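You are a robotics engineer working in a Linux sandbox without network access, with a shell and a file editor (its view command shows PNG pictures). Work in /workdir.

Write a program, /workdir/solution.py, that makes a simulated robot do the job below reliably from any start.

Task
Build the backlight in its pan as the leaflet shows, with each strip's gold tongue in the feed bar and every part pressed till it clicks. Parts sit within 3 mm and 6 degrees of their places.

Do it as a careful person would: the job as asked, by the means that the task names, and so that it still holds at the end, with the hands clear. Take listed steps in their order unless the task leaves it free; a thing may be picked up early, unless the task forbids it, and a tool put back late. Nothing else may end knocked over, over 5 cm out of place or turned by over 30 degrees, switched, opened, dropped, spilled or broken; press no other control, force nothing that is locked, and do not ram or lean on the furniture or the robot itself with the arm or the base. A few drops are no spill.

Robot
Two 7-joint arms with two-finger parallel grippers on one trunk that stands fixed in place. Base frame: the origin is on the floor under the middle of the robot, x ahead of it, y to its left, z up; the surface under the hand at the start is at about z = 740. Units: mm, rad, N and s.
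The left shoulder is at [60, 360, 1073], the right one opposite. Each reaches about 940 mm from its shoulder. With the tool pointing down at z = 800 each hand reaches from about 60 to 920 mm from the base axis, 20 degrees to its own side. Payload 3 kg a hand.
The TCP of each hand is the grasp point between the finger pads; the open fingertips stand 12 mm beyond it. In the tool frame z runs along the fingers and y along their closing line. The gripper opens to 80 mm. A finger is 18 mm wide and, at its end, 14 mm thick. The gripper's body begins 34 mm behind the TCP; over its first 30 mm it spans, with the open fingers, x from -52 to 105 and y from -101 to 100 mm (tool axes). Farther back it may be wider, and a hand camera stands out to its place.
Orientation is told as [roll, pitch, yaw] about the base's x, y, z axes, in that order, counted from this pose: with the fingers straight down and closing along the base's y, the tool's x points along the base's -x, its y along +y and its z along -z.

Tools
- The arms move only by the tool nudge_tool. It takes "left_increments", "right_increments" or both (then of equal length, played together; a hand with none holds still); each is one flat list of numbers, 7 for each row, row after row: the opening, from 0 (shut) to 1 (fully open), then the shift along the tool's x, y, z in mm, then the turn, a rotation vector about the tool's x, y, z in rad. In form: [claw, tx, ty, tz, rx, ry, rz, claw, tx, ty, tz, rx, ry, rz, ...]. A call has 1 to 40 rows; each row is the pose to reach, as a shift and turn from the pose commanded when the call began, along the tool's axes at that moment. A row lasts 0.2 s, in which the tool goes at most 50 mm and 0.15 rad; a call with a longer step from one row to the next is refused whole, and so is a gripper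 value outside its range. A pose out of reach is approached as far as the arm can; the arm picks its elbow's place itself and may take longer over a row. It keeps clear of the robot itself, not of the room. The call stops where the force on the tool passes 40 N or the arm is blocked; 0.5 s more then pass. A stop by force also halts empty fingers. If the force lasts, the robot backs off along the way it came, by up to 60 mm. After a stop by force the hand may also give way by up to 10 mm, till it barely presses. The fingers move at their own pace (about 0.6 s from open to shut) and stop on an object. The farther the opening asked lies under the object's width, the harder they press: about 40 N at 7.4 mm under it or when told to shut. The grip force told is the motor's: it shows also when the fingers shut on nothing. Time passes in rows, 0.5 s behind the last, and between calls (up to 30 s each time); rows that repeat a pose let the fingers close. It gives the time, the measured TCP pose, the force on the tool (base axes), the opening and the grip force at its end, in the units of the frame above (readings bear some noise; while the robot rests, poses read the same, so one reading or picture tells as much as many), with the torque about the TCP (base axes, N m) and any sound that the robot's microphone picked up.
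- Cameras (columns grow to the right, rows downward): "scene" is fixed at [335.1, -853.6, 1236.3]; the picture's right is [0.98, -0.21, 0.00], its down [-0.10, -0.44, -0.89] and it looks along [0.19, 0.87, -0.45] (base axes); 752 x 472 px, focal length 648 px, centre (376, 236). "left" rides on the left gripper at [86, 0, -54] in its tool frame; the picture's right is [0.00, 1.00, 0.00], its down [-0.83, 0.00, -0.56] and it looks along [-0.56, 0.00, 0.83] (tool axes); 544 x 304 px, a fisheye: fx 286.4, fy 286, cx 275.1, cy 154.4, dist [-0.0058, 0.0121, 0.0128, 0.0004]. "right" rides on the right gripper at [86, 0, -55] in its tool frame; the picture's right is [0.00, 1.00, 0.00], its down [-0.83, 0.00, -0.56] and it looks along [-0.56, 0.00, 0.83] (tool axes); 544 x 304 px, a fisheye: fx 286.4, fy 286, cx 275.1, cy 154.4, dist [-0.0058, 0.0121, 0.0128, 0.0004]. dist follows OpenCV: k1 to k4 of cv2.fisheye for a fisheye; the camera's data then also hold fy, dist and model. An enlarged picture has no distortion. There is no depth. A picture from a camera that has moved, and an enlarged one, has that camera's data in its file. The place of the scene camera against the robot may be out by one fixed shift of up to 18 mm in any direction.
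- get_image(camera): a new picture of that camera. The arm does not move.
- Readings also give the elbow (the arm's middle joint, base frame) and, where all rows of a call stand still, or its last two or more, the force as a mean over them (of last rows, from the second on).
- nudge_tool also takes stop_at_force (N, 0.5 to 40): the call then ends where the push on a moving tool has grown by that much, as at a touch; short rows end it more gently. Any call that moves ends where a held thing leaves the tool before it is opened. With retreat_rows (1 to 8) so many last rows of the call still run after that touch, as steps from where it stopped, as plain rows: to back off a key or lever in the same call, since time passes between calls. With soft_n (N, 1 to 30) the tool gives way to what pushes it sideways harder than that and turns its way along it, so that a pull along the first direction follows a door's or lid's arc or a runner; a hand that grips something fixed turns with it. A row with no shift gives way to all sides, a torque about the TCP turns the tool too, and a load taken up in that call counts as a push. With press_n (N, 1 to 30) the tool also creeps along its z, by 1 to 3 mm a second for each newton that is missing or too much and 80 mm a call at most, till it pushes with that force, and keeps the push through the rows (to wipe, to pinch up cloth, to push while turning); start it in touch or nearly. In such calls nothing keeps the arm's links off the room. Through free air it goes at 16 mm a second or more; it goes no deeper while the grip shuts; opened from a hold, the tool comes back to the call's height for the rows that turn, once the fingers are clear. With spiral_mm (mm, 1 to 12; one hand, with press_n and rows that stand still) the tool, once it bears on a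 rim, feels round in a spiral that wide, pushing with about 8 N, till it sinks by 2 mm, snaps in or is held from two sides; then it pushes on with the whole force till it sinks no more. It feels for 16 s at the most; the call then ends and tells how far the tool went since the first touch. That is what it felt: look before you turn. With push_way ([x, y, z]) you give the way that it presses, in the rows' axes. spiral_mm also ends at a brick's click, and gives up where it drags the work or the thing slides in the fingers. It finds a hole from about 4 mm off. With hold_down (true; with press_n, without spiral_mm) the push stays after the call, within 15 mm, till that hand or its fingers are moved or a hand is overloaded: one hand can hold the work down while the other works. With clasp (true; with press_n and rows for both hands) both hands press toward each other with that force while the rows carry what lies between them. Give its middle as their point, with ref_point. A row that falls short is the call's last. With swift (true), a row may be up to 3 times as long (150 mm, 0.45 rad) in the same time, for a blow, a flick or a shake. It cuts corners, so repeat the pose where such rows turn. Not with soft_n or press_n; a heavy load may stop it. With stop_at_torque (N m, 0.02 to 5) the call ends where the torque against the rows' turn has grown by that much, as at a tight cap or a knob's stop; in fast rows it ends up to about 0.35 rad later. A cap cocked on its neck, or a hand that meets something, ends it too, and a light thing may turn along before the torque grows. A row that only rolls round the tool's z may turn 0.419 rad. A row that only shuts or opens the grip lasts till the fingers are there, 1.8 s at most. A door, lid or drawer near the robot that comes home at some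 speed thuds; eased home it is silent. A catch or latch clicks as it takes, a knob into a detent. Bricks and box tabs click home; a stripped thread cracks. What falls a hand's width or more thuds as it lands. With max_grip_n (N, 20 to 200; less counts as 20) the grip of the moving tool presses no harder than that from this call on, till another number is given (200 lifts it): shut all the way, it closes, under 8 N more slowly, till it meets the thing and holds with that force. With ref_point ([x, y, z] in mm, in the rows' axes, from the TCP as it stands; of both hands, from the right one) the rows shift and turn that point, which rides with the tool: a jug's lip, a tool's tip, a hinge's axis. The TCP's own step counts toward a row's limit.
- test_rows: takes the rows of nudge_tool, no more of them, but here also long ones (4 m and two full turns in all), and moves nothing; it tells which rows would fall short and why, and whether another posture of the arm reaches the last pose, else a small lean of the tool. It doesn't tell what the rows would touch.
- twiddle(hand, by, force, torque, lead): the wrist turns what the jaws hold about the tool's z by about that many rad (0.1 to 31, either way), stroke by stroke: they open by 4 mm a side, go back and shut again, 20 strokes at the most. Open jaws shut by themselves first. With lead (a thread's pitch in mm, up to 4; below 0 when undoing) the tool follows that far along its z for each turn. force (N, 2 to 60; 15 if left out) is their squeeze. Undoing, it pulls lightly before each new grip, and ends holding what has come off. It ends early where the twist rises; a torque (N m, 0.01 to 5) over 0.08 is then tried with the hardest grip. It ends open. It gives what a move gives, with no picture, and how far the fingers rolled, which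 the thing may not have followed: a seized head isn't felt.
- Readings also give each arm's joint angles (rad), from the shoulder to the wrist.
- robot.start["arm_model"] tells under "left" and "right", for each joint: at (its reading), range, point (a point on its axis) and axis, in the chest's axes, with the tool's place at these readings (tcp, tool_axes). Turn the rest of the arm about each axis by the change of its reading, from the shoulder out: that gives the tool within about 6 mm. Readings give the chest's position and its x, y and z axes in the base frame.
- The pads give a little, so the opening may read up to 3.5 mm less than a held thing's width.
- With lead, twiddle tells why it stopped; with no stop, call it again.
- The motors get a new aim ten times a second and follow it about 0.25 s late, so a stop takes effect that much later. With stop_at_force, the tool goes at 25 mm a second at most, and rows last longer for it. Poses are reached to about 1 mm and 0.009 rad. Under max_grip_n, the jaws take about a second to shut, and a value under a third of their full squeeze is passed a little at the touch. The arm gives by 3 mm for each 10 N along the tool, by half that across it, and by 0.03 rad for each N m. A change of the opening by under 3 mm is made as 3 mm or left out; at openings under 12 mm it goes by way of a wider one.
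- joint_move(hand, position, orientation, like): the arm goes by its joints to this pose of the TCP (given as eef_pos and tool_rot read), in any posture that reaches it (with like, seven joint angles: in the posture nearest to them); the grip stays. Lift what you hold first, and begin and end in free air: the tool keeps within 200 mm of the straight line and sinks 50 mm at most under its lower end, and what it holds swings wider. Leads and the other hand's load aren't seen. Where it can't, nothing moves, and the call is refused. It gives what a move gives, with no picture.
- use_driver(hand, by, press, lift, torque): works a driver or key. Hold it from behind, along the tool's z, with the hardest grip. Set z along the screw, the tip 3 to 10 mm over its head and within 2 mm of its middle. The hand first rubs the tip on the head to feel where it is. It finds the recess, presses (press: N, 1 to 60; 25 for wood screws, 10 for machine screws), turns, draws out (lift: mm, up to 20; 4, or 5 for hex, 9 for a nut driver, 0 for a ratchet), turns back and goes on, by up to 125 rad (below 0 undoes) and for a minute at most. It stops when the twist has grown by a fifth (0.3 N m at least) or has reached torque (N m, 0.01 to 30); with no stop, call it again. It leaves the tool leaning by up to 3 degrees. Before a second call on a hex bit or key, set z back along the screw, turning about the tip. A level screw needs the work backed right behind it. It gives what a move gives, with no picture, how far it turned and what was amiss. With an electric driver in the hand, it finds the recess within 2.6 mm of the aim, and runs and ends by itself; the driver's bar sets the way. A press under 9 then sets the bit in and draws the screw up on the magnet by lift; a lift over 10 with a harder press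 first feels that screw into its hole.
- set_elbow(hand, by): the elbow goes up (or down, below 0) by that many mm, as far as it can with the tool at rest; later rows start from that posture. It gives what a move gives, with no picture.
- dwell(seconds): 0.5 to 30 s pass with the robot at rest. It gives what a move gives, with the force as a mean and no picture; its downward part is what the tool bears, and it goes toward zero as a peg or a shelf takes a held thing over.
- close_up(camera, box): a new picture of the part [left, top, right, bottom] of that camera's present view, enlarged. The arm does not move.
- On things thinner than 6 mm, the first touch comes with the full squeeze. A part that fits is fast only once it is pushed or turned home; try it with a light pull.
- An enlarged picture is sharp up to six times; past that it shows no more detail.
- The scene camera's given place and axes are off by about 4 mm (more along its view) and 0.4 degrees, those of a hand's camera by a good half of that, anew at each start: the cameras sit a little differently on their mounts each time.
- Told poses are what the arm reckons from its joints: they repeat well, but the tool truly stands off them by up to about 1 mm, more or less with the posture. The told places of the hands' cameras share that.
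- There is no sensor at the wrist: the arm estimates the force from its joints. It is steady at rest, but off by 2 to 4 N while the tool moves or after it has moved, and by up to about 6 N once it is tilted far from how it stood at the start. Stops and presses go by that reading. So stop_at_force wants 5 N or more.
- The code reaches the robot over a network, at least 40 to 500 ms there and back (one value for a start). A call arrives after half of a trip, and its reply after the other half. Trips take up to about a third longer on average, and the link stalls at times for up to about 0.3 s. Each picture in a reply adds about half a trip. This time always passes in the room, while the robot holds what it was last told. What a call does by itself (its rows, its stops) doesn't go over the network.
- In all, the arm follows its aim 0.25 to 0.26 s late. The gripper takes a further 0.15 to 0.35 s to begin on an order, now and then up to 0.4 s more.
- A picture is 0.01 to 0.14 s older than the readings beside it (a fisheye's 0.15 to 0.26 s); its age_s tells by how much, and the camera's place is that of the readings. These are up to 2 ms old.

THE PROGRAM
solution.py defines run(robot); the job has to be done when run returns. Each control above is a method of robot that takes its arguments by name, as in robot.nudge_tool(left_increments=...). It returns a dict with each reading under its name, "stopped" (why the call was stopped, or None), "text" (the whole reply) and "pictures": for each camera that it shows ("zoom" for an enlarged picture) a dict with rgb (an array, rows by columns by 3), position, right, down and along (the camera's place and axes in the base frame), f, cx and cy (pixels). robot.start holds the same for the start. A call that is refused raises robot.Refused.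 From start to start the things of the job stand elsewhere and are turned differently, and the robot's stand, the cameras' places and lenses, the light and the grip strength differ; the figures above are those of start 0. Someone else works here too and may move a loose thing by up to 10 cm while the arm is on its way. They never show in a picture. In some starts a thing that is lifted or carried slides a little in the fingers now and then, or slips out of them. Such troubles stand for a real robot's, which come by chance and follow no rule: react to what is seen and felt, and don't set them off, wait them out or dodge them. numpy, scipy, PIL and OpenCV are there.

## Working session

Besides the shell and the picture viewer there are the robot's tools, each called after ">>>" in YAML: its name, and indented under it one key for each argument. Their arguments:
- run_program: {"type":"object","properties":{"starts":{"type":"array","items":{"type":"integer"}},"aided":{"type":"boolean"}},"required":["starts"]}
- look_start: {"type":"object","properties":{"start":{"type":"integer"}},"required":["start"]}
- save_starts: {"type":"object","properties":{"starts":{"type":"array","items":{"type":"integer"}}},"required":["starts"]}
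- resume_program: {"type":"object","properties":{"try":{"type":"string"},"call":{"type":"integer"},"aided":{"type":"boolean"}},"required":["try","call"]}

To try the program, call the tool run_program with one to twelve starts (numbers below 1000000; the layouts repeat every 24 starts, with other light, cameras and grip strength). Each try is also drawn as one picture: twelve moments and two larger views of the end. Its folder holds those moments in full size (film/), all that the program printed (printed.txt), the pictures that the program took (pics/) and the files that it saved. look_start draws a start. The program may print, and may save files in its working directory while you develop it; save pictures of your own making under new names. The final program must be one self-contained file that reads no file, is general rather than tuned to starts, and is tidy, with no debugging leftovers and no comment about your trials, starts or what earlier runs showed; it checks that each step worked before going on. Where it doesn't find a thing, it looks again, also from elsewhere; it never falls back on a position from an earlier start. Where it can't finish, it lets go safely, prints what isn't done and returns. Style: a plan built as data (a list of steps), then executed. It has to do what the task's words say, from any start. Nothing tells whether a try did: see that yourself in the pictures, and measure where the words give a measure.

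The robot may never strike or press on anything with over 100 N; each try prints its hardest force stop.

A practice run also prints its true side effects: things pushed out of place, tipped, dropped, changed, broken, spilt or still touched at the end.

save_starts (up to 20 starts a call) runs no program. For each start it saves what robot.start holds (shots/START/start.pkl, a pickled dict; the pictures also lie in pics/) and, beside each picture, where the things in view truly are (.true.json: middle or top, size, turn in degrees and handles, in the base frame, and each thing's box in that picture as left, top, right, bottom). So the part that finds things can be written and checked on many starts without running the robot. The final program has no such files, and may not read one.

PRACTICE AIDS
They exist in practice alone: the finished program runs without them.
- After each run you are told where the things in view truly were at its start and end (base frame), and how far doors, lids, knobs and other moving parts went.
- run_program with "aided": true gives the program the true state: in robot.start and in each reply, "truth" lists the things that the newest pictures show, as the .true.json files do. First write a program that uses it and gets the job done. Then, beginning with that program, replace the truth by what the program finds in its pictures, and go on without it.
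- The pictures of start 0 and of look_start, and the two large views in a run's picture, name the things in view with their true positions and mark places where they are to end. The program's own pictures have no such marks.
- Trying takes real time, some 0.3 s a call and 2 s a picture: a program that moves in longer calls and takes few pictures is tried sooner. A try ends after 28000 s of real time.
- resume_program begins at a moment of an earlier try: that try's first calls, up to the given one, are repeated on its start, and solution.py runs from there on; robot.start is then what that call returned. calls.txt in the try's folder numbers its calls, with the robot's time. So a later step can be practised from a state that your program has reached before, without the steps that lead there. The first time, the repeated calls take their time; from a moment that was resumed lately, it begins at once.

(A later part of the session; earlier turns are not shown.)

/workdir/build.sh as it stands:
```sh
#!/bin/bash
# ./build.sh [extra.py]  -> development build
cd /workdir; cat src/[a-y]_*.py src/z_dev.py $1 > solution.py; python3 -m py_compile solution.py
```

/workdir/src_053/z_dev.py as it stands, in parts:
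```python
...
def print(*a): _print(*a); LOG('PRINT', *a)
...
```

>>> resume_program:
  try: "055_start329"
  call: 374

```text
start 329: the program crashed; ended at 1167 s after 262 calls; force stops 0; side effects: sc spray is still touched; picture: runs/060_start329/film.png
truly, at the start (base frame, mm): green feed bar middle [419.0, 40.0, 769.0], turned 0.0 degrees; short light strip middle [589.0, 104.0, 768.0], turned 0.0 degrees; short light strip middle [589.0, 150.0, 768.0], turned -180.0 degrees; short light strip middle [589.0, 196.0, 768.0], turned 0.0 degrees; short light strip middle [589.0, -284.0, 768.0], turned -180.0 degrees; white support pin middle [388.0, 59.0, 763.0], turned -114.0 degrees; white support pin middle [419.0, -80.0, 763.0], turned -137.0 degrees; white support pin middle [461.0, -54.0, 763.0], turned -88.0 degrees; white support pin middle [384.0, -87.0, 763.0], turned 110.0 degrees; white support pin middle [427.0, -347.0, 763.0], turned 138.0 degrees; black end rail middle [587.0, -332.0, 758.0], turned -90.0 degrees; black end rail middle [587.0, -378.0, 758.0], turned -90.0 degrees; green polish jar middle [422.0, 262.0, 769.0], turned -90.0 degrees; red screen brush middle [418.0, 322.0, 785.0], turned -90.0 degrees; blue screen spray middle [422.0, -440.0, 795.0], turned -90.0 degrees; screen care caddy middle [602.0, 335.0, 755.0], turned -90.0 degrees
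truly, at the end (base frame, mm): green feed bar middle [585.0, 36.0, 765.0], turned -90.0 degrees; short light strip middle [513.0, -92.0, 768.0], turned -90.0 degrees; short light strip middle [561.0, -92.0, 768.0], turned -90.0 degrees; short light strip middle [609.0, -92.0, 768.0], turned -90.0 degrees; short light strip middle [657.0, -92.0, 768.0], turned -90.0 degrees; white support pin middle [388.0, 59.0, 763.0], turned -114.0 degrees; white support pin middle [633.0, -175.0, 768.0], turned -135.0 degrees; white support pin middle [633.0, -15.0, 768.0], turned -88.0 degrees; white support pin middle [457.0, -340.0, 760.0], turned 170.0 degrees; white support pin middle [585.0, -95.0, 768.0], turned 93.0 degrees; black end rail middle [587.0, -332.0, 758.0], turned -90.0 degrees; black end rail middle [587.0, -378.0, 758.0], turned -90.0 degrees; blue screen spray middle [422.0, -442.0, 795.0], turned -90.0 degrees; yellow swab tube middle [418.0, -498.0, 780.0], turned -90.0 degrees; purple screen cloth middle [563.0, -500.0, 759.0], its own corners [[495.0, -409.0, 759.0], [568.0, -491.0, 741.0], [616.0, -545.0, 741.0], [592.0, -397.0, 740.0]], 24% lying open; backlight pan middle [585.0, -90.0, 765.0], turned -90.0 degrees
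the fingers met something on their way down to the support pin
case -52 55 0.8 out after 3
the fingers met something on their way down to the support pin
the fingers met something on their way down to the support pin
case -48 -104 0 out after 4
case -44 -103 2.5 out after 3
Traceback (most recent call last):
  File "solution.py", line 1779, in run
    t = time.time(); _run(Counting(robot)); _print('seated', len(B[0].seated), 'real', round(time.time() - t), 'cpu', round(time.process_time()))
                     ~~~~^^^^^^^^^^^^^^^^^
  File "solution.py", line 1792, in _run
    main(job)
    ~~~~^^^^^
  File "solution.py", line 1802, in main
    job.pick_up(carry); job.lay_down(); pin.inspected = False
    ~~~~~~~~~~~^^^^^^^
  File "solution.py", line 1389, in pick_up
    self.reach_round(carry)
    ~~~~~~~~~~~~~~~~^^^^^^^
  File "solution.py", line 1381, in reach_round
    height = arm.lower(carry.pick)
  File "solution.py", line 939, in lower
    self.settle(raised(goal, height))
    ~~~~~~~~~~~^^^^^^^^^^^^^^^^^^^^^^
  File "solution.py", line 925, in settle
    self.move(self.aim @ error, stride=5, rest=2, stop_at_force=12)
    ~~~~~~~~~^^^^^^^^^^^^^^^^^^^^^^^^^^^^^^^^^^^^^^^^^^^^^^^^^^^^^^
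  File "solution.py", line 898, in move
    raise Trouble(f"the {self.side} arm was {reply['stopped']}")
<run_path>.Trouble: the right arm was stopped in row 2 (right hand): the force on the tool changed by as much as was asked; the commanded pose now lies on the row's line, as far along as the tool got
```

```bash
cd /workdir; cp final_048.py solution.py; grep -E "CASE|  pin |PRINT|gripped" runs/060_start329/log.txt | cut -c1-100; tail -8 runs/060_start329/log.txt | cut -c1-130
```

```text
[v0 c3] CASE -52 55 0.8
[v2 c7]   pin [-157.1    34.08    6.5 ] [-0.04  1.    0.  ] 0.91
[v3 c21]   gripped 12.2 [ 0.1  -0.06 -0.1   0.   -0.   -0.  ]
[v5 c31]   pin [-50.93  55.08   9.5 ] [0.7  0.71 0.  ] 0.97
[v8 c46]   pin [-39.56  33.81   9.5 ] [0.42 0.91 0.  ] 0.95
[v9 c59] PRINT the fingers met something on their way down to the support pin
[v11 c64]   pin [-39.42  33.78   9.5 ] [0.42 0.91 0.  ] 0.96
[v11 c78]   gripped 14.4 [ 0.12  0.82  0.2   4.   -2.    0.  ]
[v13 c93]   pin [-128.75 -248.85    6.5 ] [-0.36 -0.93  0.  ] 0.95
[v13 c93] PRINT case -52 55 0.8 out after 3
[v13 c93] CASE -48 -104 0
[v14 c107]   gripped 12.2 [ 0.6  -0.62  0.3  -0.    1.   -0.  ]
[v16 c122]   pin [ -47.12 -104.63    9.5 ] [1. 0. 0.] 0.99
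[v19 c137]   pin [ -47.14 -125.1     9.5 ] [ 1.   -0.01  0.  ] 1.0
[v20 c142] PRINT the fingers met something on their way down to the support pin
[v22 c147]   pin [ -47.2  -125.24    9.5 ] [ 1.   -0.01  0.  ] 0.99
[v23 c156] PRINT the fingers met something on their way down to the support pin
[v25 c162]   pin [ -47.14 -125.26    9.5 ] [ 1.   -0.01  0.  ] 1.0
[v26 c172]   gripped 12.0 [ 0.1   0.02 -0.3  -0.    0.   -0.  ]
[v28 c184]   pin [-130.82 -280.07    6.5 ] [1. 0. 0.] 0.95
[v28 c184] PRINT case -48 -104 0 out after 4
[v28 c184] CASE -44 -103 2.5
[v29 c193]   gripped 12.2 [-0.1  -0.46  0.   -2.   -7.01 -1.97]
[v31 c205]   pin [ -43.9  -102.82    9.5 ] [-0.8  0.6  0. ] 0.99
[v34 c219]   pin [ -57.36 -117.81    9.5 ] [-0.67  0.75  0.  ] 0.95
[v36 c232]   pin [ -57.03 -118.83    9.5 ] [-0.65  0.76  0.  ] 0.95
[v37 c243]   gripped 14.2 [ 0.01  0.18 -0.1  -0.    0.    0.  ]
[v39 c258]   pin [-128.71 -250.49    8.2 ] [-0.2  -0.69 -0.7 ] 0.99
[v39 c258] PRINT case -44 -103 2.5 out after 3
[v39 c258] CASE -48 -104 1.57
[v37 c242]   at [-0.2   0.28  0.16  4.   -1.   -0.77]
[v37 c243]   joints right [-0.48  0.62  0.69  2.31 -0.89  0.5  -2.13]
[v37 c243]   gripped 14.2 [ 0.01  0.18 -0.1  -0.    0.    0.  ]
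[v39 c258]   pin [-128.71 -250.49    8.2 ] [-0.2  -0.69 -0.7 ] 0.99
[v39 c258] PRINT case -44 -103 2.5 out after 3
[v39 c258] CASE -48 -104 1.57
[v39 c258]   option 31.93 right [-6.95  7.79] [-129.27 -252.44   15.92   -1.85    0.85] [ -48.   -107.91   26.95    1.57    0.08]
[v40 c261]   pre [ 0.06 -0.04  0.28 -0.    0.   -0.  ] 1.0
```

```bash
cd /workdir; ./final.sh; ./build.sh; cp -r src src_061
```

```text
unused set()
1723 lines
```

>>> run_program:
  starts: [335,336,337,338,339,340,341,342,343,344,345,346]

```text
start 335: the program ran to its end; ended at 873 s after 462 calls; force stops 0; side effects: none; picture: runs/061_start335/film.png
truly, at the start (base frame, mm): green feed bar middle [419.0, -10.0, 769.0], turned 0.0 degrees; short light strip middle [589.0, 54.0, 768.0], turned 0.0 degrees; short light strip middle [589.0, 100.0, 768.0], turned 180.0 degrees; short light strip middle [589.0, 146.0, 768.0], turned 0.0 degrees; short light strip middle [589.0, -334.0, 768.0], turned 180.0 degrees; white support pin middle [384.0, -315.0, 763.0], turned -165.0 degrees; white support pin middle [387.0, -410.0, 763.0], turned -78.0 degrees; white support pin middle [451.0, -89.0, 763.0], turned 31.0 degrees; white support pin middle [430.0, -417.0, 763.0], turned 164.0 degrees; white support pin middle [412.0, -293.0, 763.0], turned 7.0 degrees; black end rail middle [587.0, -382.0, 758.0], turned -90.0 degrees; black end rail middle [587.0, -428.0, 758.0], turned -90.0 degrees; blue screen spray middle [422.0, -490.0, 795.0], turned -90.0 degrees; yellow swab tube middle [418.0, -548.0, 780.0], turned -90.0 degrees; green polish jar middle [422.0, 212.0, 769.0], turned -90.0 degrees; purple screen cloth middle [563.0, -550.0, 759.0], its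 own corners [[495.0, -459.0, 759.0], [568.0, -542.0, 741.0], [616.0, -596.0, 741.0], [591.0, -447.0, 740.0]], 24% lying open
truly, at the end (base frame, mm): green feed bar middle [585.0, -13.0, 765.0], turned -90.0 degrees; short light strip middle [512.0, -141.0, 768.0], turned -90.0 degrees; short light strip middle [656.0, -141.0, 768.0], turned -90.0 degrees; short light strip middle [560.0, -141.0, 768.0], turned -90.0 degrees; short light strip middle [608.0, -141.0, 768.0], turned -90.0 degrees; white support pin middle [632.0, -224.0, 768.0], turned -167.0 degrees; white support pin middle [584.0, -144.0, 768.0], turned -31.0 degrees; white support pin middle [633.0, -64.0, 768.0], turned 30.0 degrees; white support pin middle [537.0, -64.0, 768.0], turned 44.0 degrees; white support pin middle [536.0, -224.0, 768.0], turned -117.0 degrees; black end rail middle [585.0, 12.0, 776.0], turned -90.0 degrees; black end rail middle [584.0, -291.0, 776.0], turned -90.0 degrees; blue screen spray middle [422.0, -490.0, 795.0], turned -90.0 degrees; yellow swab tube middle [418.0, -548.0, 780.0], turned -90.0 degrees; grey replacement remote middle [487.0, 505.0, 749.0], turned 2.0 degrees; red screen brush middle [418.0, 272.0, 785.0], turned -90.0 degrees
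support pin at (-48, -85) of the pan: no support pin is to be seen
Every part has clicked home.
seated 12 real 1161 cpu 44

start 336: the program ran to its end; ended at 936 s after 454 calls; force stops 0; side effects: none; picture: runs/061_start336/film.png
truly, at the start (base frame, mm): green feed bar middle [469.0, 40.0, 769.0], turned 0.0 degrees; short light strip middle [639.0, 104.0, 768.0], turned 0.0 degrees; short light strip middle [639.0, 150.0, 768.0], turned -180.0 degrees; short light strip middle [639.0, 196.0, 768.0], turned 0.0 degrees; short light strip middle [639.0, -284.0, 768.0], turned -180.0 degrees; white support pin middle [450.0, -289.0, 760.0], turned -145.0 degrees; white support pin middle [503.0, 43.0, 763.0], turned 81.0 degrees; white support pin middle [443.0, -80.0, 763.0], turned 1.0 degrees; white support pin middle [512.0, -132.0, 763.0], turned 133.0 degrees; white support pin middle [472.0, -364.0, 763.0], turned -75.0 degrees; black end rail middle [637.0, -332.0, 758.0], turned -90.0 degrees; black end rail middle [637.0, -378.0, 758.0], turned -90.0 degrees; backlight pan middle [635.0, -90.0, 765.0], turned -90.0 degrees; blue screen spray middle [472.0, -440.0, 795.0], turned -90.0 degrees; green job board middle [707.0, -90.0, 752.0], turned -90.0 degrees; green polish jar middle [472.0, 262.0, 769.0], turned -90.0 degrees
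truly, at the end (base frame, mm): green feed bar middle [635.0, 37.0, 765.0], turned -90.0 degrees; short light strip middle [563.0, -91.0, 768.0], turned -90.0 degrees; short light strip middle [611.0, -91.0, 768.0], turned -90.0 degrees; short light strip middle [659.0, -91.0, 768.0], turned -90.0 degrees; short light strip middle [707.0, -91.0, 768.0], turned -90.0 degrees; white support pin middle [587.0, -174.0, 768.0], turned 15.0 degrees; white support pin middle [683.0, -14.0, 768.0], turned 79.0 degrees; white support pin middle [635.0, -94.0, 768.0], turned 2.0 degrees; white support pin middle [683.0, -174.0, 768.0], turned 133.0 degrees; white support pin middle [587.0, -14.0, 768.0], turned -120.0 degrees; black end rail middle [635.0, 62.0, 776.0], turned -90.0 degrees; black end rail middle [635.0, -241.0, 776.0], turned 90.0 degrees; yellow swab tube middle [468.0, -498.0, 780.0], turned -90.0 degrees; blue screen spray middle [472.0, -440.0, 795.0], turned -90.0 degrees; red screen brush middle [468.0, 322.0, 785.0], turned -90.0 degrees; grey replacement remote middle [537.0, 555.0, 749.0], turned 2.0 degrees
Every part has clicked home.
seated 12 real 1159 cpu 47

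start 337: the program ran to its end; ended at 841 s after 440 calls; force stops 0; side effects: none; picture: runs/061_start337/film.png
truly, at the start (base frame, mm): green feed bar middle [419.0, -10.0, 769.0], turned 0.0 degrees; short light strip middle [589.0, 54.0, 768.0], turned 0.0 degrees; short light strip middle [589.0, 100.0, 768.0], turned -180.0 degrees; short light strip middle [589.0, 146.0, 768.0], turned 0.0 degrees; short light strip middle [589.0, -334.0, 768.0], turned -180.0 degrees; white support pin middle [440.0, -133.0, 763.0], turned 5.0 degrees; white support pin middle [447.0, -371.0, 763.0], turned -178.0 degrees; white support pin middle [454.0, -232.0, 763.0], turned -103.0 degrees; white support pin middle [385.0, -51.0, 763.0], turned 92.0 degrees; white support pin middle [453.0, -191.0, 763.0], turned -60.0 degrees; black end rail middle [587.0, -382.0, 758.0], turned -90.0 degrees; black end rail middle [587.0, -428.0, 758.0], turned -90.0 degrees; green polish jar middle [422.0, 212.0, 769.0], turned -90.0 degrees; red screen brush middle [418.0, 272.0, 785.0], turned -90.0 degrees; blue screen spray middle [422.0, -490.0, 795.0], turned -90.0 degrees; backlight pan middle [585.0, -140.0, 765.0], turned -90.0 degrees
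truly, at the end (base frame, mm): green feed bar middle [585.0, -13.0, 765.0], turned -90.0 degrees; short light strip middle [513.0, -141.0, 768.0], turned -90.0 degrees; short light strip middle [657.0, -141.0, 768.0], turned -90.0 degrees; short light strip middle [561.0, -141.0, 768.0], turned -90.0 degrees; short light strip middle [609.0, -141.0, 768.0], turned -90.0 degrees; white support pin middle [633.0, -64.0, 768.0], turned 4.0 degrees; white support pin middle [537.0, -64.0, 768.0], turned -133.0 degrees; white support pin middle [633.0, -224.0, 768.0], turned -101.0 degrees; white support pin middle [537.0, -224.0, 768.0], turned 2.0 degrees; white support pin middle [585.0, -144.0, 768.0], turned -60.0 degrees; black end rail middle [585.0, 12.0, 776.0], turned -90.0 degrees; black end rail middle [584.0, -291.0, 776.0], turned -90.0 degrees; blue screen spray middle [422.0, -490.0, 795.0], turned -90.0 degrees; yellow swab tube middle [418.0, -548.0, 780.0], turned -90.0 degrees; grey replacement remote middle [487.0, 505.0, 749.0], turned 2.0 degrees; red screen brush middle [418.0, 272.0, 785.0], turned -90.0 degrees
support pin at (-48, 75) of the pan: the support pin is no longer where it was seen
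Every part has clicked home.
seated 12 real 1121 cpu 48

start 338: the program ran to its end; ended at 778 s after 428 calls; force stops 0; side effects: none; picture: runs/061_start338/film.png
truly, at the start (base frame, mm): green feed bar middle [319.0, 40.0, 769.0], turned 0.0 degrees; short light strip middle [489.0, 104.0, 768.0], turned 0.0 degrees; short light strip middle [489.0, 150.0, 768.0], turned -180.0 degrees; short light strip middle [489.0, 196.0, 768.0], turned 0.0 degrees; short light strip middle [489.0, -284.0, 768.0], turned -180.0 degrees; white support pin middle [288.0, -9.0, 763.0], turned -94.0 degrees; white support pin middle [359.0, -244.0, 763.0], turned -108.0 degrees; white support pin middle [375.0, -360.0, 763.0], turned 87.0 degrees; white support pin middle [350.0, -144.0, 763.0], turned 156.0 degrees; white support pin middle [266.0, -224.0, 746.0], turned 88.0 degrees; black end rail middle [487.0, -332.0, 758.0], turned -90.0 degrees; black end rail middle [565.0, -369.0, 758.0], turned 94.0 degrees; blue screen spray middle [322.0, -440.0, 795.0], turned -90.0 degrees; purple screen cloth middle [463.0, -500.0, 759.0], its own corners [[395.0, -409.0, 759.0], [468.0, -491.0, 741.0], [516.0, -545.0, 741.0], [492.0, -397.0, 740.0]], 24% lying open; yellow swab tube middle [318.0, -498.0, 780.0], turned -90.0 degrees; orange dust blower middle [632.0, -455.0, 792.0], turned -90.0 degrees
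truly, at the end (base frame, mm): green feed bar middle [485.0, 36.0, 765.0], turned -90.0 degrees; short light strip middle [461.0, -92.0, 768.0], turned -90.0 degrees; short light strip middle [509.0, -92.0, 768.0], turned -90.0 degrees; short light strip middle [557.0, -92.0, 768.0], turned -90.0 degrees; short light strip middle [413.0, -92.0, 768.0], turned -90.0 degrees; white support pin middle [485.0, -95.0, 768.0], turned -82.0 degrees; white support pin middle [533.0, -175.0, 768.0], turned -108.0 degrees; white support pin middle [437.0, -15.0, 768.0], turned 73.0 degrees; white support pin middle [533.0, -15.0, 768.0], turned 156.0 degrees; white support pin middle [437.0, -175.0, 768.0], turned -61.0 degrees; black end rail middle [485.0, 62.0, 776.0], turned -90.0 degrees; black end rail middle [485.0, -241.0, 776.0], turned 90.0 degrees; blue screen spray middle [322.0, -440.0, 795.0], turned -90.0 degrees; yellow swab tube middle [318.0, -498.0, 780.0], turned -90.0 degrees; red screen brush middle [318.0, 322.0, 785.0], turned -90.0 degrees; grey replacement remote middle [387.0, 555.0, 749.0], turned 2.0 degrees
Every part has clicked home.
seated 12 real 1055 cpu 41

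start 339: the program ran to its end; ended at 786 s after 383 calls; force stops 0; side effects: none; picture: runs/061_start339/film.png
truly, at the start (base frame, mm): green feed bar middle [319.0, 140.0, 769.0], turned 0.0 degrees; short light strip middle [489.0, 204.0, 768.0], turned 0.0 degrees; short light strip middle [489.0, 250.0, 768.0], turned -180.0 degrees; short light strip middle [489.0, 296.0, 768.0], turned 0.0 degrees; short light strip middle [489.0, -184.0, 768.0], turned -180.0 degrees; white support pin middle [358.0, 142.0, 763.0], turned -28.0 degrees; white support pin middle [334.0, 8.0, 763.0], turned -62.0 degrees; white support pin middle [345.0, -33.0, 763.0], turned 90.0 degrees; white support pin middle [292.0, -53.0, 763.0], turned 176.0 degrees; white support pin middle [364.0, -95.0, 763.0], turned -89.0 degrees; black end rail middle [487.0, -232.0, 758.0], turned -90.0 degrees; black end rail middle [487.0, -278.0, 758.0], turned -90.0 degrees; screen care caddy middle [502.0, 435.0, 755.0], turned -90.0 degrees; backlight leaflet middle [732.0, 10.0, 885.0], turned -90.0 degrees; caddy leaflet middle [746.0, 540.0, 873.0], turned -90.0 degrees; red screen brush middle [318.0, 422.0, 785.0], turned -90.0 degrees
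truly, at the end (base frame, mm): green feed bar middle [484.0, 136.0, 765.0], turned 90.0 degrees; short light strip middle [412.0, 8.0, 768.0], turned -90.0 degrees; short light strip middle [508.0, 8.0, 768.0], turned -90.0 degrees; short light strip middle [556.0, 8.0, 768.0], turned -90.0 degrees; short light strip middle [460.0, 8.0, 768.0], turned -90.0 degrees; white support pin middle [532.0, 85.0, 768.0], turned -28.0 degrees; white support pin middle [484.0, 5.0, 768.0], turned -81.0 degrees; white support pin middle [532.0, -75.0, 768.0], turned 90.0 degrees; white support pin middle [436.0, 85.0, 768.0], turned 176.0 degrees; white support pin middle [436.0, -75.0, 768.0], turned -90.0 degrees; black end rail middle [484.0, 162.0, 776.0], turned -90.0 degrees; black end rail middle [485.0, -141.0, 776.0], turned 90.0 degrees; red screen brush middle [318.0, 422.0, 785.0], turned -90.0 degrees; yellow swab tube middle [318.0, -398.0, 780.0], turned -90.0 degrees; blue screen spray middle [322.0, -340.0, 795.0], turned -90.0 degrees; green polish jar middle [322.0, 362.0, 769.0], turned -90.0 degrees
Every part has clicked home.
seated 12 real 1072 cpu 40

start 340: the program ran to its end; ended at 701 s after 367 calls; force stops 0; side effects: none; picture: runs/061_start340/film.png
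truly, at the start (base frame, mm): green feed bar middle [469.0, 140.0, 769.0], turned 0.0 degrees; short light strip middle [639.0, 204.0, 768.0], turned 0.0 degrees; short light strip middle [639.0, 250.0, 768.0], turned -180.0 degrees; short light strip middle [639.0, 296.0, 768.0], turned 0.0 degrees; short light strip middle [639.0, -184.0, 768.0], turned -180.0 degrees; white support pin middle [512.0, 163.0, 763.0], turned 22.0 degrees; white support pin middle [511.0, -58.0, 763.0], turned 63.0 degrees; white support pin middle [519.0, -258.0, 763.0], turned -65.0 degrees; white support pin middle [515.0, -96.0, 763.0], turned 37.0 degrees; white support pin middle [472.0, -133.0, 763.0], turned 84.0 degrees; black end rail middle [637.0, -232.0, 758.0], turned -90.0 degrees; black end rail middle [637.0, -278.0, 758.0], turned -90.0 degrees; green polish jar middle [472.0, 362.0, 769.0], turned -90.0 degrees; red screen brush middle [468.0, 422.0, 785.0], turned -90.0 degrees; blue screen spray middle [472.0, -340.0, 795.0], turned -90.0 degrees; purple screen cloth middle [613.0, -400.0, 759.0], its own corners [[545.0, -309.0, 759.0], [618.0, -391.0, 741.0], [666.0, -445.0, 741.0], [641.0, -297.0, 740.0]], 24% lying open
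truly, at the end (base frame, mm): green feed bar middle [634.0, 137.0, 765.0], turned 90.0 degrees; short light strip middle [562.0, 9.0, 768.0], turned -90.0 degrees; short light strip middle [658.0, 9.0, 768.0], turned -90.0 degrees; short light strip middle [706.0, 9.0, 768.0], turned -90.0 degrees; short light strip middle [610.0, 9.0, 768.0], turned -90.0 degrees; white support pin middle [682.0, 86.0, 768.0], turned 23.0 degrees; white support pin middle [634.0, 6.0, 768.0], turned 62.0 degrees; white support pin middle [586.0, 86.0, 768.0], turned -80.0 degrees; white support pin middle [683.0, -74.0, 768.0], turned 39.0 degrees; white support pin middle [587.0, -74.0, 768.0], turned -22.0 degrees; black end rail middle [634.0, 162.0, 776.0], turned -90.0 degrees; black end rail middle [635.0, -141.0, 776.0], turned 90.0 degrees; red screen brush middle [468.0, 422.0, 785.0], turned -90.0 degrees; yellow swab tube middle [468.0, -398.0, 780.0], turned -90.0 degrees; blue screen spray middle [472.0, -340.0, 795.0], turned -90.0 degrees; green polish jar middle [472.0, 362.0, 769.0], turned -90.0 degrees
Every part has clicked home.
seated 12 real 946 cpu 36

start 341: the program ran to its end; ended at 725 s after 391 calls; force stops 0; side effects: none; picture: runs/061_start341/film.png
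truly, at the start (base frame, mm): green feed bar middle [469.0, 40.0, 769.0], turned 0.0 degrees; short light strip middle [639.0, 104.0, 768.0], turned 0.0 degrees; short light strip middle [639.0, 150.0, 768.0], turned -180.0 degrees; short light strip middle [639.0, 196.0, 768.0], turned 0.0 degrees; short light strip middle [639.0, -284.0, 768.0], turned -180.0 degrees; white support pin middle [540.0, -333.0, 763.0], turned 87.0 degrees; white support pin middle [568.0, -337.0, 763.0], turned 1.0 degrees; white support pin middle [508.0, -95.0, 763.0], turned -58.0 degrees; white support pin middle [491.0, -126.0, 763.0], turned -18.0 degrees; white support pin middle [437.0, -199.0, 763.0], turned -142.0 degrees; black end rail middle [684.0, -333.0, 758.0], turned 81.0 degrees; black end rail middle [637.0, -378.0, 758.0], turned -90.0 degrees; blue screen spray middle [472.0, -440.0, 795.0], turned -90.0 degrees; yellow swab tube middle [468.0, -498.0, 780.0], turned -90.0 degrees; green polish jar middle [472.0, 262.0, 769.0], turned -90.0 degrees; backlight pan middle [635.0, -90.0, 765.0], turned -90.0 degrees
truly, at the end (base frame, mm): green feed bar middle [635.0, 37.0, 765.0], turned -90.0 degrees; short light strip middle [563.0, -91.0, 768.0], turned -90.0 degrees; short light strip middle [611.0, -91.0, 768.0], turned -90.0 degrees; short light strip middle [659.0, -91.0, 768.0], turned -90.0 degrees; short light strip middle [707.0, -91.0, 768.0], turned -90.0 degrees; white support pin middle [587.0, -14.0, 768.0], turned 85.0 degrees; white support pin middle [587.0, -174.0, 768.0], turned 2.0 degrees; white support pin middle [683.0, -14.0, 768.0], turned -45.0 degrees; white support pin middle [683.0, -174.0, 768.0], turned -18.0 degrees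; white support pin middle [635.0, -94.0, 768.0], turned -140.0 degrees; black end rail middle [635.0, 62.0, 776.0], turned 90.0 degrees; black end rail middle [635.0, -241.0, 776.0], turned -90.0 degrees; yellow swab tube middle [468.0, -498.0, 780.0], turned -90.0 degrees; blue screen spray middle [472.0, -440.0, 795.0], turned -90.0 degrees; red screen brush middle [468.0, 322.0, 785.0], turned -90.0 degrees; grey replacement remote middle [537.0, 555.0, 749.0], turned 2.0 degrees
Every part has clicked home.
seated 12 real 992 cpu 37

start 342: the program ran to its end; ended at 691 s after 380 calls; force stops 0; side effects: none; picture: runs/061_start342/film.png
truly, at the start (base frame, mm): green feed bar middle [419.0, 90.0, 769.0], turned 0.0 degrees; short light strip middle [589.0, 154.0, 768.0], turned 0.0 degrees; short light strip middle [589.0, 200.0, 768.0], turned -180.0 degrees; short light strip middle [589.0, 246.0, 768.0], turned 0.0 degrees; short light strip middle [589.0, -234.0, 768.0], turned -180.0 degrees; white support pin middle [466.0, -97.0, 763.0], turned 85.0 degrees; white support pin middle [387.0, 132.0, 763.0], turned -124.0 degrees; white support pin middle [386.0, -286.0, 763.0], turned 124.0 degrees; white support pin middle [406.0, -243.0, 763.0], turned 156.0 degrees; white support pin middle [391.0, 2.0, 763.0], turned -180.0 degrees; black end rail middle [587.0, -282.0, 758.0], turned -90.0 degrees; black end rail middle [500.0, -323.0, 758.0], turned -89.0 degrees; backlight pan middle [585.0, -40.0, 765.0], turned -90.0 degrees; green job board middle [657.0, -40.0, 752.0], turned -90.0 degrees; backlight leaflet middle [832.0, -40.0, 885.0], turned -90.0 degrees; red screen brush middle [418.0, 372.0, 785.0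], turned -90.0 degrees
truly, at the end (base frame, mm): green feed bar middle [585.0, 86.0, 765.0], turned -90.0 degrees; short light strip middle [513.0, -42.0, 768.0], turned -90.0 degrees; short light strip middle [561.0, -42.0, 768.0], turned -90.0 degrees; short light strip middle [609.0, -42.0, 768.0], turned -90.0 degrees; short light strip middle [657.0, -42.0, 768.0], turned -90.0 degrees; white support pin middle [585.0, -45.0, 768.0], turned 85.0 degrees; white support pin middle [537.0, 35.0, 768.0], turned -122.0 degrees; white support pin middle [633.0, -125.0, 768.0], turned 138.0 degrees; white support pin middle [537.0, -125.0, 768.0], turned -144.0 degrees; white support pin middle [633.0, 35.0, 768.0], turned -179.0 degrees; black end rail middle [585.0, 111.0, 776.0], turned -90.0 degrees; black end rail middle [585.0, -192.0, 776.0], turned -90.0 degrees; yellow swab tube middle [418.0, -448.0, 780.0], turned -90.0 degrees; blue screen spray middle [422.0, -390.0, 795.0], turned -90.0 degrees; red screen brush middle [418.0, 372.0, 785.0], turned -90.0 degrees; green polish jar middle [422.0, 312.0, 769.0], turned -90.0 degrees
Every part has clicked home.
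seated 12 real 951 cpu 40

start 343: the program ran to its end; ended at 793 s after 401 calls; force stops 0; side effects: none; picture: runs/061_start343/film.png
truly, at the start (base frame, mm): green feed bar middle [469.0, 140.0, 769.0], turned 0.0 degrees; short light strip middle [639.0, 204.0, 768.0], turned 0.0 degrees; short light strip middle [639.0, 250.0, 768.0], turned -180.0 degrees; short light strip middle [639.0, 296.0, 768.0], turned 0.0 degrees; short light strip middle [639.0, -184.0, 768.0], turned -180.0 degrees; white support pin middle [449.0, -66.0, 763.0], turned 67.0 degrees; white support pin middle [475.0, 26.0, 763.0], turned 157.0 degrees; white support pin middle [497.0, -73.0, 763.0], turned 103.0 degrees; white support pin middle [514.0, 50.0, 763.0], turned -106.0 degrees; white support pin middle [505.0, -103.0, 763.0], turned -24.0 degrees; black end rail middle [637.0, -232.0, 758.0], turned -90.0 degrees; black end rail middle [637.0, -278.0, 758.0], turned -90.0 degrees; green polish jar middle [472.0, 362.0, 769.0], turned -90.0 degrees; red screen brush middle [468.0, 422.0, 785.0], turned -90.0 degrees; backlight pan middle [635.0, 10.0, 765.0], turned -90.0 degrees; blue screen spray middle [472.0, -340.0, 795.0], turned -90.0 degrees
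truly, at the end (base frame, mm): green feed bar middle [636.0, 137.0, 765.0], turned 90.0 degrees; short light strip middle [612.0, 9.0, 768.0], turned -90.0 degrees; short light strip middle [564.0, 9.0, 768.0], turned -90.0 degrees; short light strip middle [708.0, 9.0, 768.0], turned -90.0 degrees; short light strip middle [660.0, 9.0, 768.0], turned -90.0 degrees; white support pin middle [588.0, -74.0, 768.0], turned 82.0 degrees; white support pin middle [684.0, 86.0, 768.0], turned 156.0 degrees; white support pin middle [636.0, 6.0, 768.0], turned 105.0 degrees; white support pin middle [588.0, 86.0, 768.0], turned -104.0 degrees; white support pin middle [684.0, -74.0, 768.0], turned 10.0 degrees; black end rail middle [636.0, 162.0, 776.0], turned -90.0 degrees; black end rail middle [636.0, -141.0, 776.0], turned -90.0 degrees; red screen brush middle [468.0, 422.0, 785.0], turned -90.0 degrees; yellow swab tube middle [468.0, -398.0, 780.0], turned -90.0 degrees; blue screen spray middle [472.0, -340.0, 795.0], turned -90.0 degrees; green polish jar middle [472.0, 362.0, 769.0], turned -90.0 degrees
Every part has clicked home.
seated 12 real 1077 cpu 38

start 344: the program ran to its end; ended at 752 s after 385 calls; force stops 0; side effects: none; picture: runs/061_start344/film.png
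truly, at the start (base frame, mm): green feed bar middle [319.0, 90.0, 769.0], turned 0.0 degrees; short light strip middle [489.0, 154.0, 768.0], turned 0.0 degrees; short light strip middle [489.0, 200.0, 768.0], turned -180.0 degrees; short light strip middle [489.0, 246.0, 768.0], turned 0.0 degrees; short light strip middle [489.0, -234.0, 768.0], turned -180.0 degrees; white support pin middle [341.0, -54.0, 763.0], turned -9.0 degrees; white support pin middle [326.0, -196.0, 763.0], turned 31.0 degrees; white support pin middle [363.0, -129.0, 763.0], turned -18.0 degrees; white support pin middle [285.0, -178.0, 763.0], turned 58.0 degrees; white support pin middle [362.0, -158.0, 763.0], turned -87.0 degrees; black end rail middle [487.0, -282.0, 758.0], turned -90.0 degrees; black end rail middle [487.0, -328.0, 758.0], turned -90.0 degrees; orange dust blower middle [632.0, -405.0, 792.0], turned -90.0 degrees; purple screen cloth middle [463.0, -450.0, 759.0], its own corners [[395.0, -359.0, 759.0], [468.0, -441.0, 741.0], [516.0, -495.0, 741.0], [492.0, -347.0, 740.0]], 24% lying open; blue screen spray middle [322.0, -390.0, 795.0], turned -90.0 degrees; backlight leaflet middle [732.0, -40.0, 885.0], turned -90.0 degrees
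truly, at the end (base frame, mm): green feed bar middle [485.0, 87.0, 765.0], turned -90.0 degrees; short light strip middle [413.0, -41.0, 768.0], turned -90.0 degrees; short light strip middle [509.0, -41.0, 768.0], turned -90.0 degrees; short light strip middle [557.0, -41.0, 768.0], turned -90.0 degrees; short light strip middle [461.0, -41.0, 768.0], turned -90.0 degrees; white support pin middle [533.0, 36.0, 768.0], turned -9.0 degrees; white support pin middle [533.0, -124.0, 768.0], turned -45.0 degrees; white support pin middle [437.0, 36.0, 768.0], turned -17.0 degrees; white support pin middle [437.0, -124.0, 768.0], turned 57.0 degrees; white support pin middle [485.0, -44.0, 768.0], turned -118.0 degrees; black end rail middle [485.0, 112.0, 776.0], turned -90.0 degrees; black end rail middle [485.0, -191.0, 776.0], turned 90.0 degrees; yellow swab tube middle [318.0, -448.0, 780.0], turned -90.0 degrees; blue screen spray middle [322.0, -390.0, 795.0], turned -90.0 degrees; red screen brush middle [318.0, 372.0, 785.0], turned -90.0 degrees; purple screen cloth middle [463.0, -450.0, 759.0], its own corners [[395.0, -359.0, 759.0], [468.0, -441.0, 741.0], [516.0, -495.0, 741.0], [492.0, -347.0, 740.0]], 24% lying open
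Every part has clicked home.
seated 12 real 1032 cpu 42

start 345: the program ran to its end; ended at 851 s after 461 calls; force stops 0; side effects: none; picture: runs/061_start345/film.png
truly, at the start (base frame, mm): green feed bar middle [519.0, 190.0, 769.0], turned 0.0 degrees; short light strip middle [689.0, 254.0, 768.0], turned 0.0 degrees; short light strip middle [689.0, 300.0, 768.0], turned -180.0 degrees; short light strip middle [689.0, 346.0, 768.0], turned 0.0 degrees; short light strip middle [689.0, -134.0, 768.0], turned -180.0 degrees; white support pin middle [554.0, -37.0, 763.0], turned 97.0 degrees; white support pin middle [546.0, -83.0, 763.0], turned -39.0 degrees; white support pin middle [488.0, 25.0, 763.0], turned -128.0 degrees; white support pin middle [536.0, -188.0, 763.0], turned 77.0 degrees; white support pin middle [565.0, -221.0, 763.0], turned -11.0 degrees; black end rail middle [685.0, -172.0, 758.0], turned 84.0 degrees; black end rail middle [696.0, -228.0, 758.0], turned -94.0 degrees; green polish jar middle [522.0, 412.0, 769.0], turned -90.0 degrees; blue screen spray middle [522.0, -290.0, 795.0], turned -90.0 degrees; red screen brush middle [518.0, 472.0, 785.0], turned -90.0 degrees; backlight pan middle [685.0, 60.0, 765.0], turned -90.0 degrees
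truly, at the end (base frame, mm): green feed bar middle [685.0, 187.0, 765.0], turned 90.0 degrees; short light strip middle [661.0, 59.0, 768.0], turned -90.0 degrees; short light strip middle [709.0, 59.0, 768.0], turned -90.0 degrees; short light strip middle [757.0, 59.0, 768.0], turned -90.0 degrees; short light strip middle [613.0, 59.0, 768.0], turned -90.0 degrees; white support pin middle [733.0, 136.0, 768.0], turned 97.0 degrees; white support pin middle [733.0, -24.0, 768.0], turned -39.0 degrees; white support pin middle [685.0, 56.0, 768.0], turned -133.0 degrees; white support pin middle [637.0, -24.0, 768.0], turned 30.0 degrees; white support pin middle [637.0, 136.0, 768.0], turned 64.0 degrees; black end rail middle [685.0, 212.0, 776.0], turned 90.0 degrees; black end rail middle [685.0, -91.0, 776.0], turned -90.0 degrees; red screen brush middle [518.0, 472.0, 785.0], turned -90.0 degrees; green polish jar middle [522.0, 412.0, 769.0], turned -90.0 degrees; yellow swab tube middle [518.0, -348.0, 780.0], turned -90.0 degrees; blue screen spray middle [522.0, -290.0, 795.0], turned -90.0 degrees
support pin at (-48, -85) of the pan: no support pin is to be seen
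Every part has clicked home.
seated 12 real 1114 cpu 45

start 346: the program ran to its end; ended at 803 s after 436 calls; force stops 0; side effects: none; picture: runs/061_start346/film.png
truly, at the start (base frame, mm): green feed bar middle [369.0, 40.0, 769.0], turned 0.0 degrees; short light strip middle [539.0, 104.0, 768.0], turned 0.0 degrees; short light strip middle [539.0, 150.0, 768.0], turned -180.0 degrees; short light strip middle [539.0, 196.0, 768.0], turned 0.0 degrees; short light strip middle [539.0, -284.0, 768.0], turned -180.0 degrees; white support pin middle [404.0, -93.0, 763.0], turned -139.0 degrees; white support pin middle [397.0, -192.0, 763.0], turned -164.0 degrees; white support pin middle [343.0, -230.0, 763.0], turned 123.0 degrees; white support pin middle [340.0, -94.0, 763.0], turned 116.0 degrees; white support pin middle [390.0, -118.0, 758.0], turned 113.0 degrees; black end rail middle [537.0, -332.0, 758.0], turned -90.0 degrees; black end rail middle [537.0, -378.0, 758.0], turned -90.0 degrees; green polish jar middle [372.0, 262.0, 769.0], turned -90.0 degrees; backlight pan middle [535.0, -90.0, 765.0], turned -90.0 degrees; red screen brush middle [368.0, 322.0, 785.0], turned -90.0 degrees; screen care caddy middle [552.0, 335.0, 755.0], turned -90.0 degrees
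truly, at the end (base frame, mm): green feed bar middle [535.0, 37.0, 765.0], turned -90.0 degrees; short light strip middle [463.0, -91.0, 768.0], turned -90.0 degrees; short light strip middle [607.0, -91.0, 768.0], turned -90.0 degrees; short light strip middle [511.0, -91.0, 768.0], turned -90.0 degrees; short light strip middle [559.0, -91.0, 768.0], turned -90.0 degrees; white support pin middle [583.0, -14.0, 768.0], turned -171.0 degrees; white support pin middle [583.0, -174.0, 768.0], turned -167.0 degrees; white support pin middle [487.0, -14.0, 768.0], turned 121.0 degrees; white support pin middle [535.0, -94.0, 768.0], turned 116.0 degrees; white support pin middle [487.0, -174.0, 768.0], turned 0.0 degrees; black end rail middle [535.0, 62.0, 776.0], turned -90.0 degrees; black end rail middle [535.0, -241.0, 776.0], turned -90.0 degrees; blue screen spray middle [372.0, -440.0, 795.0], turned -90.0 degrees; yellow swab tube middle [368.0, -498.0, 780.0], turned -90.0 degrees; red screen brush middle [368.0, 322.0, 785.0], turned -90.0 degrees; grey replacement remote middle [437.0, 555.0, 749.0], turned 2.0 degrees
Every part has clicked home.
seated 12 real 1065 cpu 47
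```

```bash
cd /workdir; cat > nm.py <<'E'
"""nm.py RUN : near misses in a dev run's logs"""
import glob,re,sys
for f in sorted(glob.glob(f'runs/{sys.argv[1]}_start*/log.txt')):
    step='';out=[];downs=0
    for l in open(f):
        tag,_,t=l.partition('] '); w=t.split()
        if not w: continue
        if ' of the pan' in t and 'PRINT' not in t: step=w[1]; downs=0
        if w[0]=='down':
            downs+=1
            if downs>1: out.append(f'{step}-down{downs}{tag}]')
        if w[0]=='press' and int(w[1])>24: out.append(f'{step}-press{w[1]}')
        if w[0]=='hold' and float(w[-1])<.55: out.append(f'{step}-hold{w[-1]}{tag}]')
        if w[0]=='pre' and float(w[-1])<.65: out.append(f'{step}-pre{w[-1]}{tag}]')
        if w[0]=='pan' and float(w[-1])<.42: out.append(f'{step}-pan{w[-1]}{tag}]')
        if w[0]=='EVENT': out.append('EVENT '+' '.join(w[2:7])+tag+']')
        if w[0] in('untangled','taken'): out.append(w[0])
    print(f[5:-8],*out)
E
python3 nm.py 061; for s in 335 345; do grep -E "survey|PRINT" runs/061_start$s/log.txt | sed 's/rail([^)]*)//g;s/trip([^)]*)//g' | cut -c1-200; done
```

```text
061_start335 pin-down2[v42 c228] pin-down2[v69 c404] untangled
061_start336 pin-down2[v59 c397]
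061_start337 pin-press30 pin-pre0.09[v46 c260] pin-down2[v71 c385]
061_start338 pin-down2[v42 c228] untangled pin-down2[v57 c372]
061_start339 pin-down2[v46 c271] pin-down3[v47 c278] untangled
061_start340 strip-press30 pin-press30
061_start341 pin-press30
061_start342 pin-hold0.47[v49 c315]
061_start343 pin-down2[v44 c251] pin-down3[v45 c257] pin-press30 rail-down2[v54 c370]
061_start344 pin-press30
061_start345 pin-down2[v68 c398]
061_start346 pin-press30 pin-down2[v56 c375]
[v19 c42] survey        bar(-166,130,12)  pin(-134,50,0)  pin(-156,-278,0)  pin(-172,-154,0)  pin(-200,-277,-18)  pin(-202,-175,0)
[v48 c314] PRINT support pin at (-48, -85) of the pan: no support pin is to be seen
[v58 c335] survey    pin(-123,-142,0)
[v73 c462] PRINT Every part has clicked home.
[v19 c42] survey        bar(-166,130,12)  pin(-138,-144,0)  pin(-130,-97,0)  pin(-120,-282,0)  pin(-150,-248,0)  pin(-197,-36,0)
[v47 c296] PRINT support pin at (-48, -85) of the pan: no support pin is to be seen
[v57 c317] survey    pin(-108,-180,0)
[v72 c461] PRINT Every part has clicked home.
```

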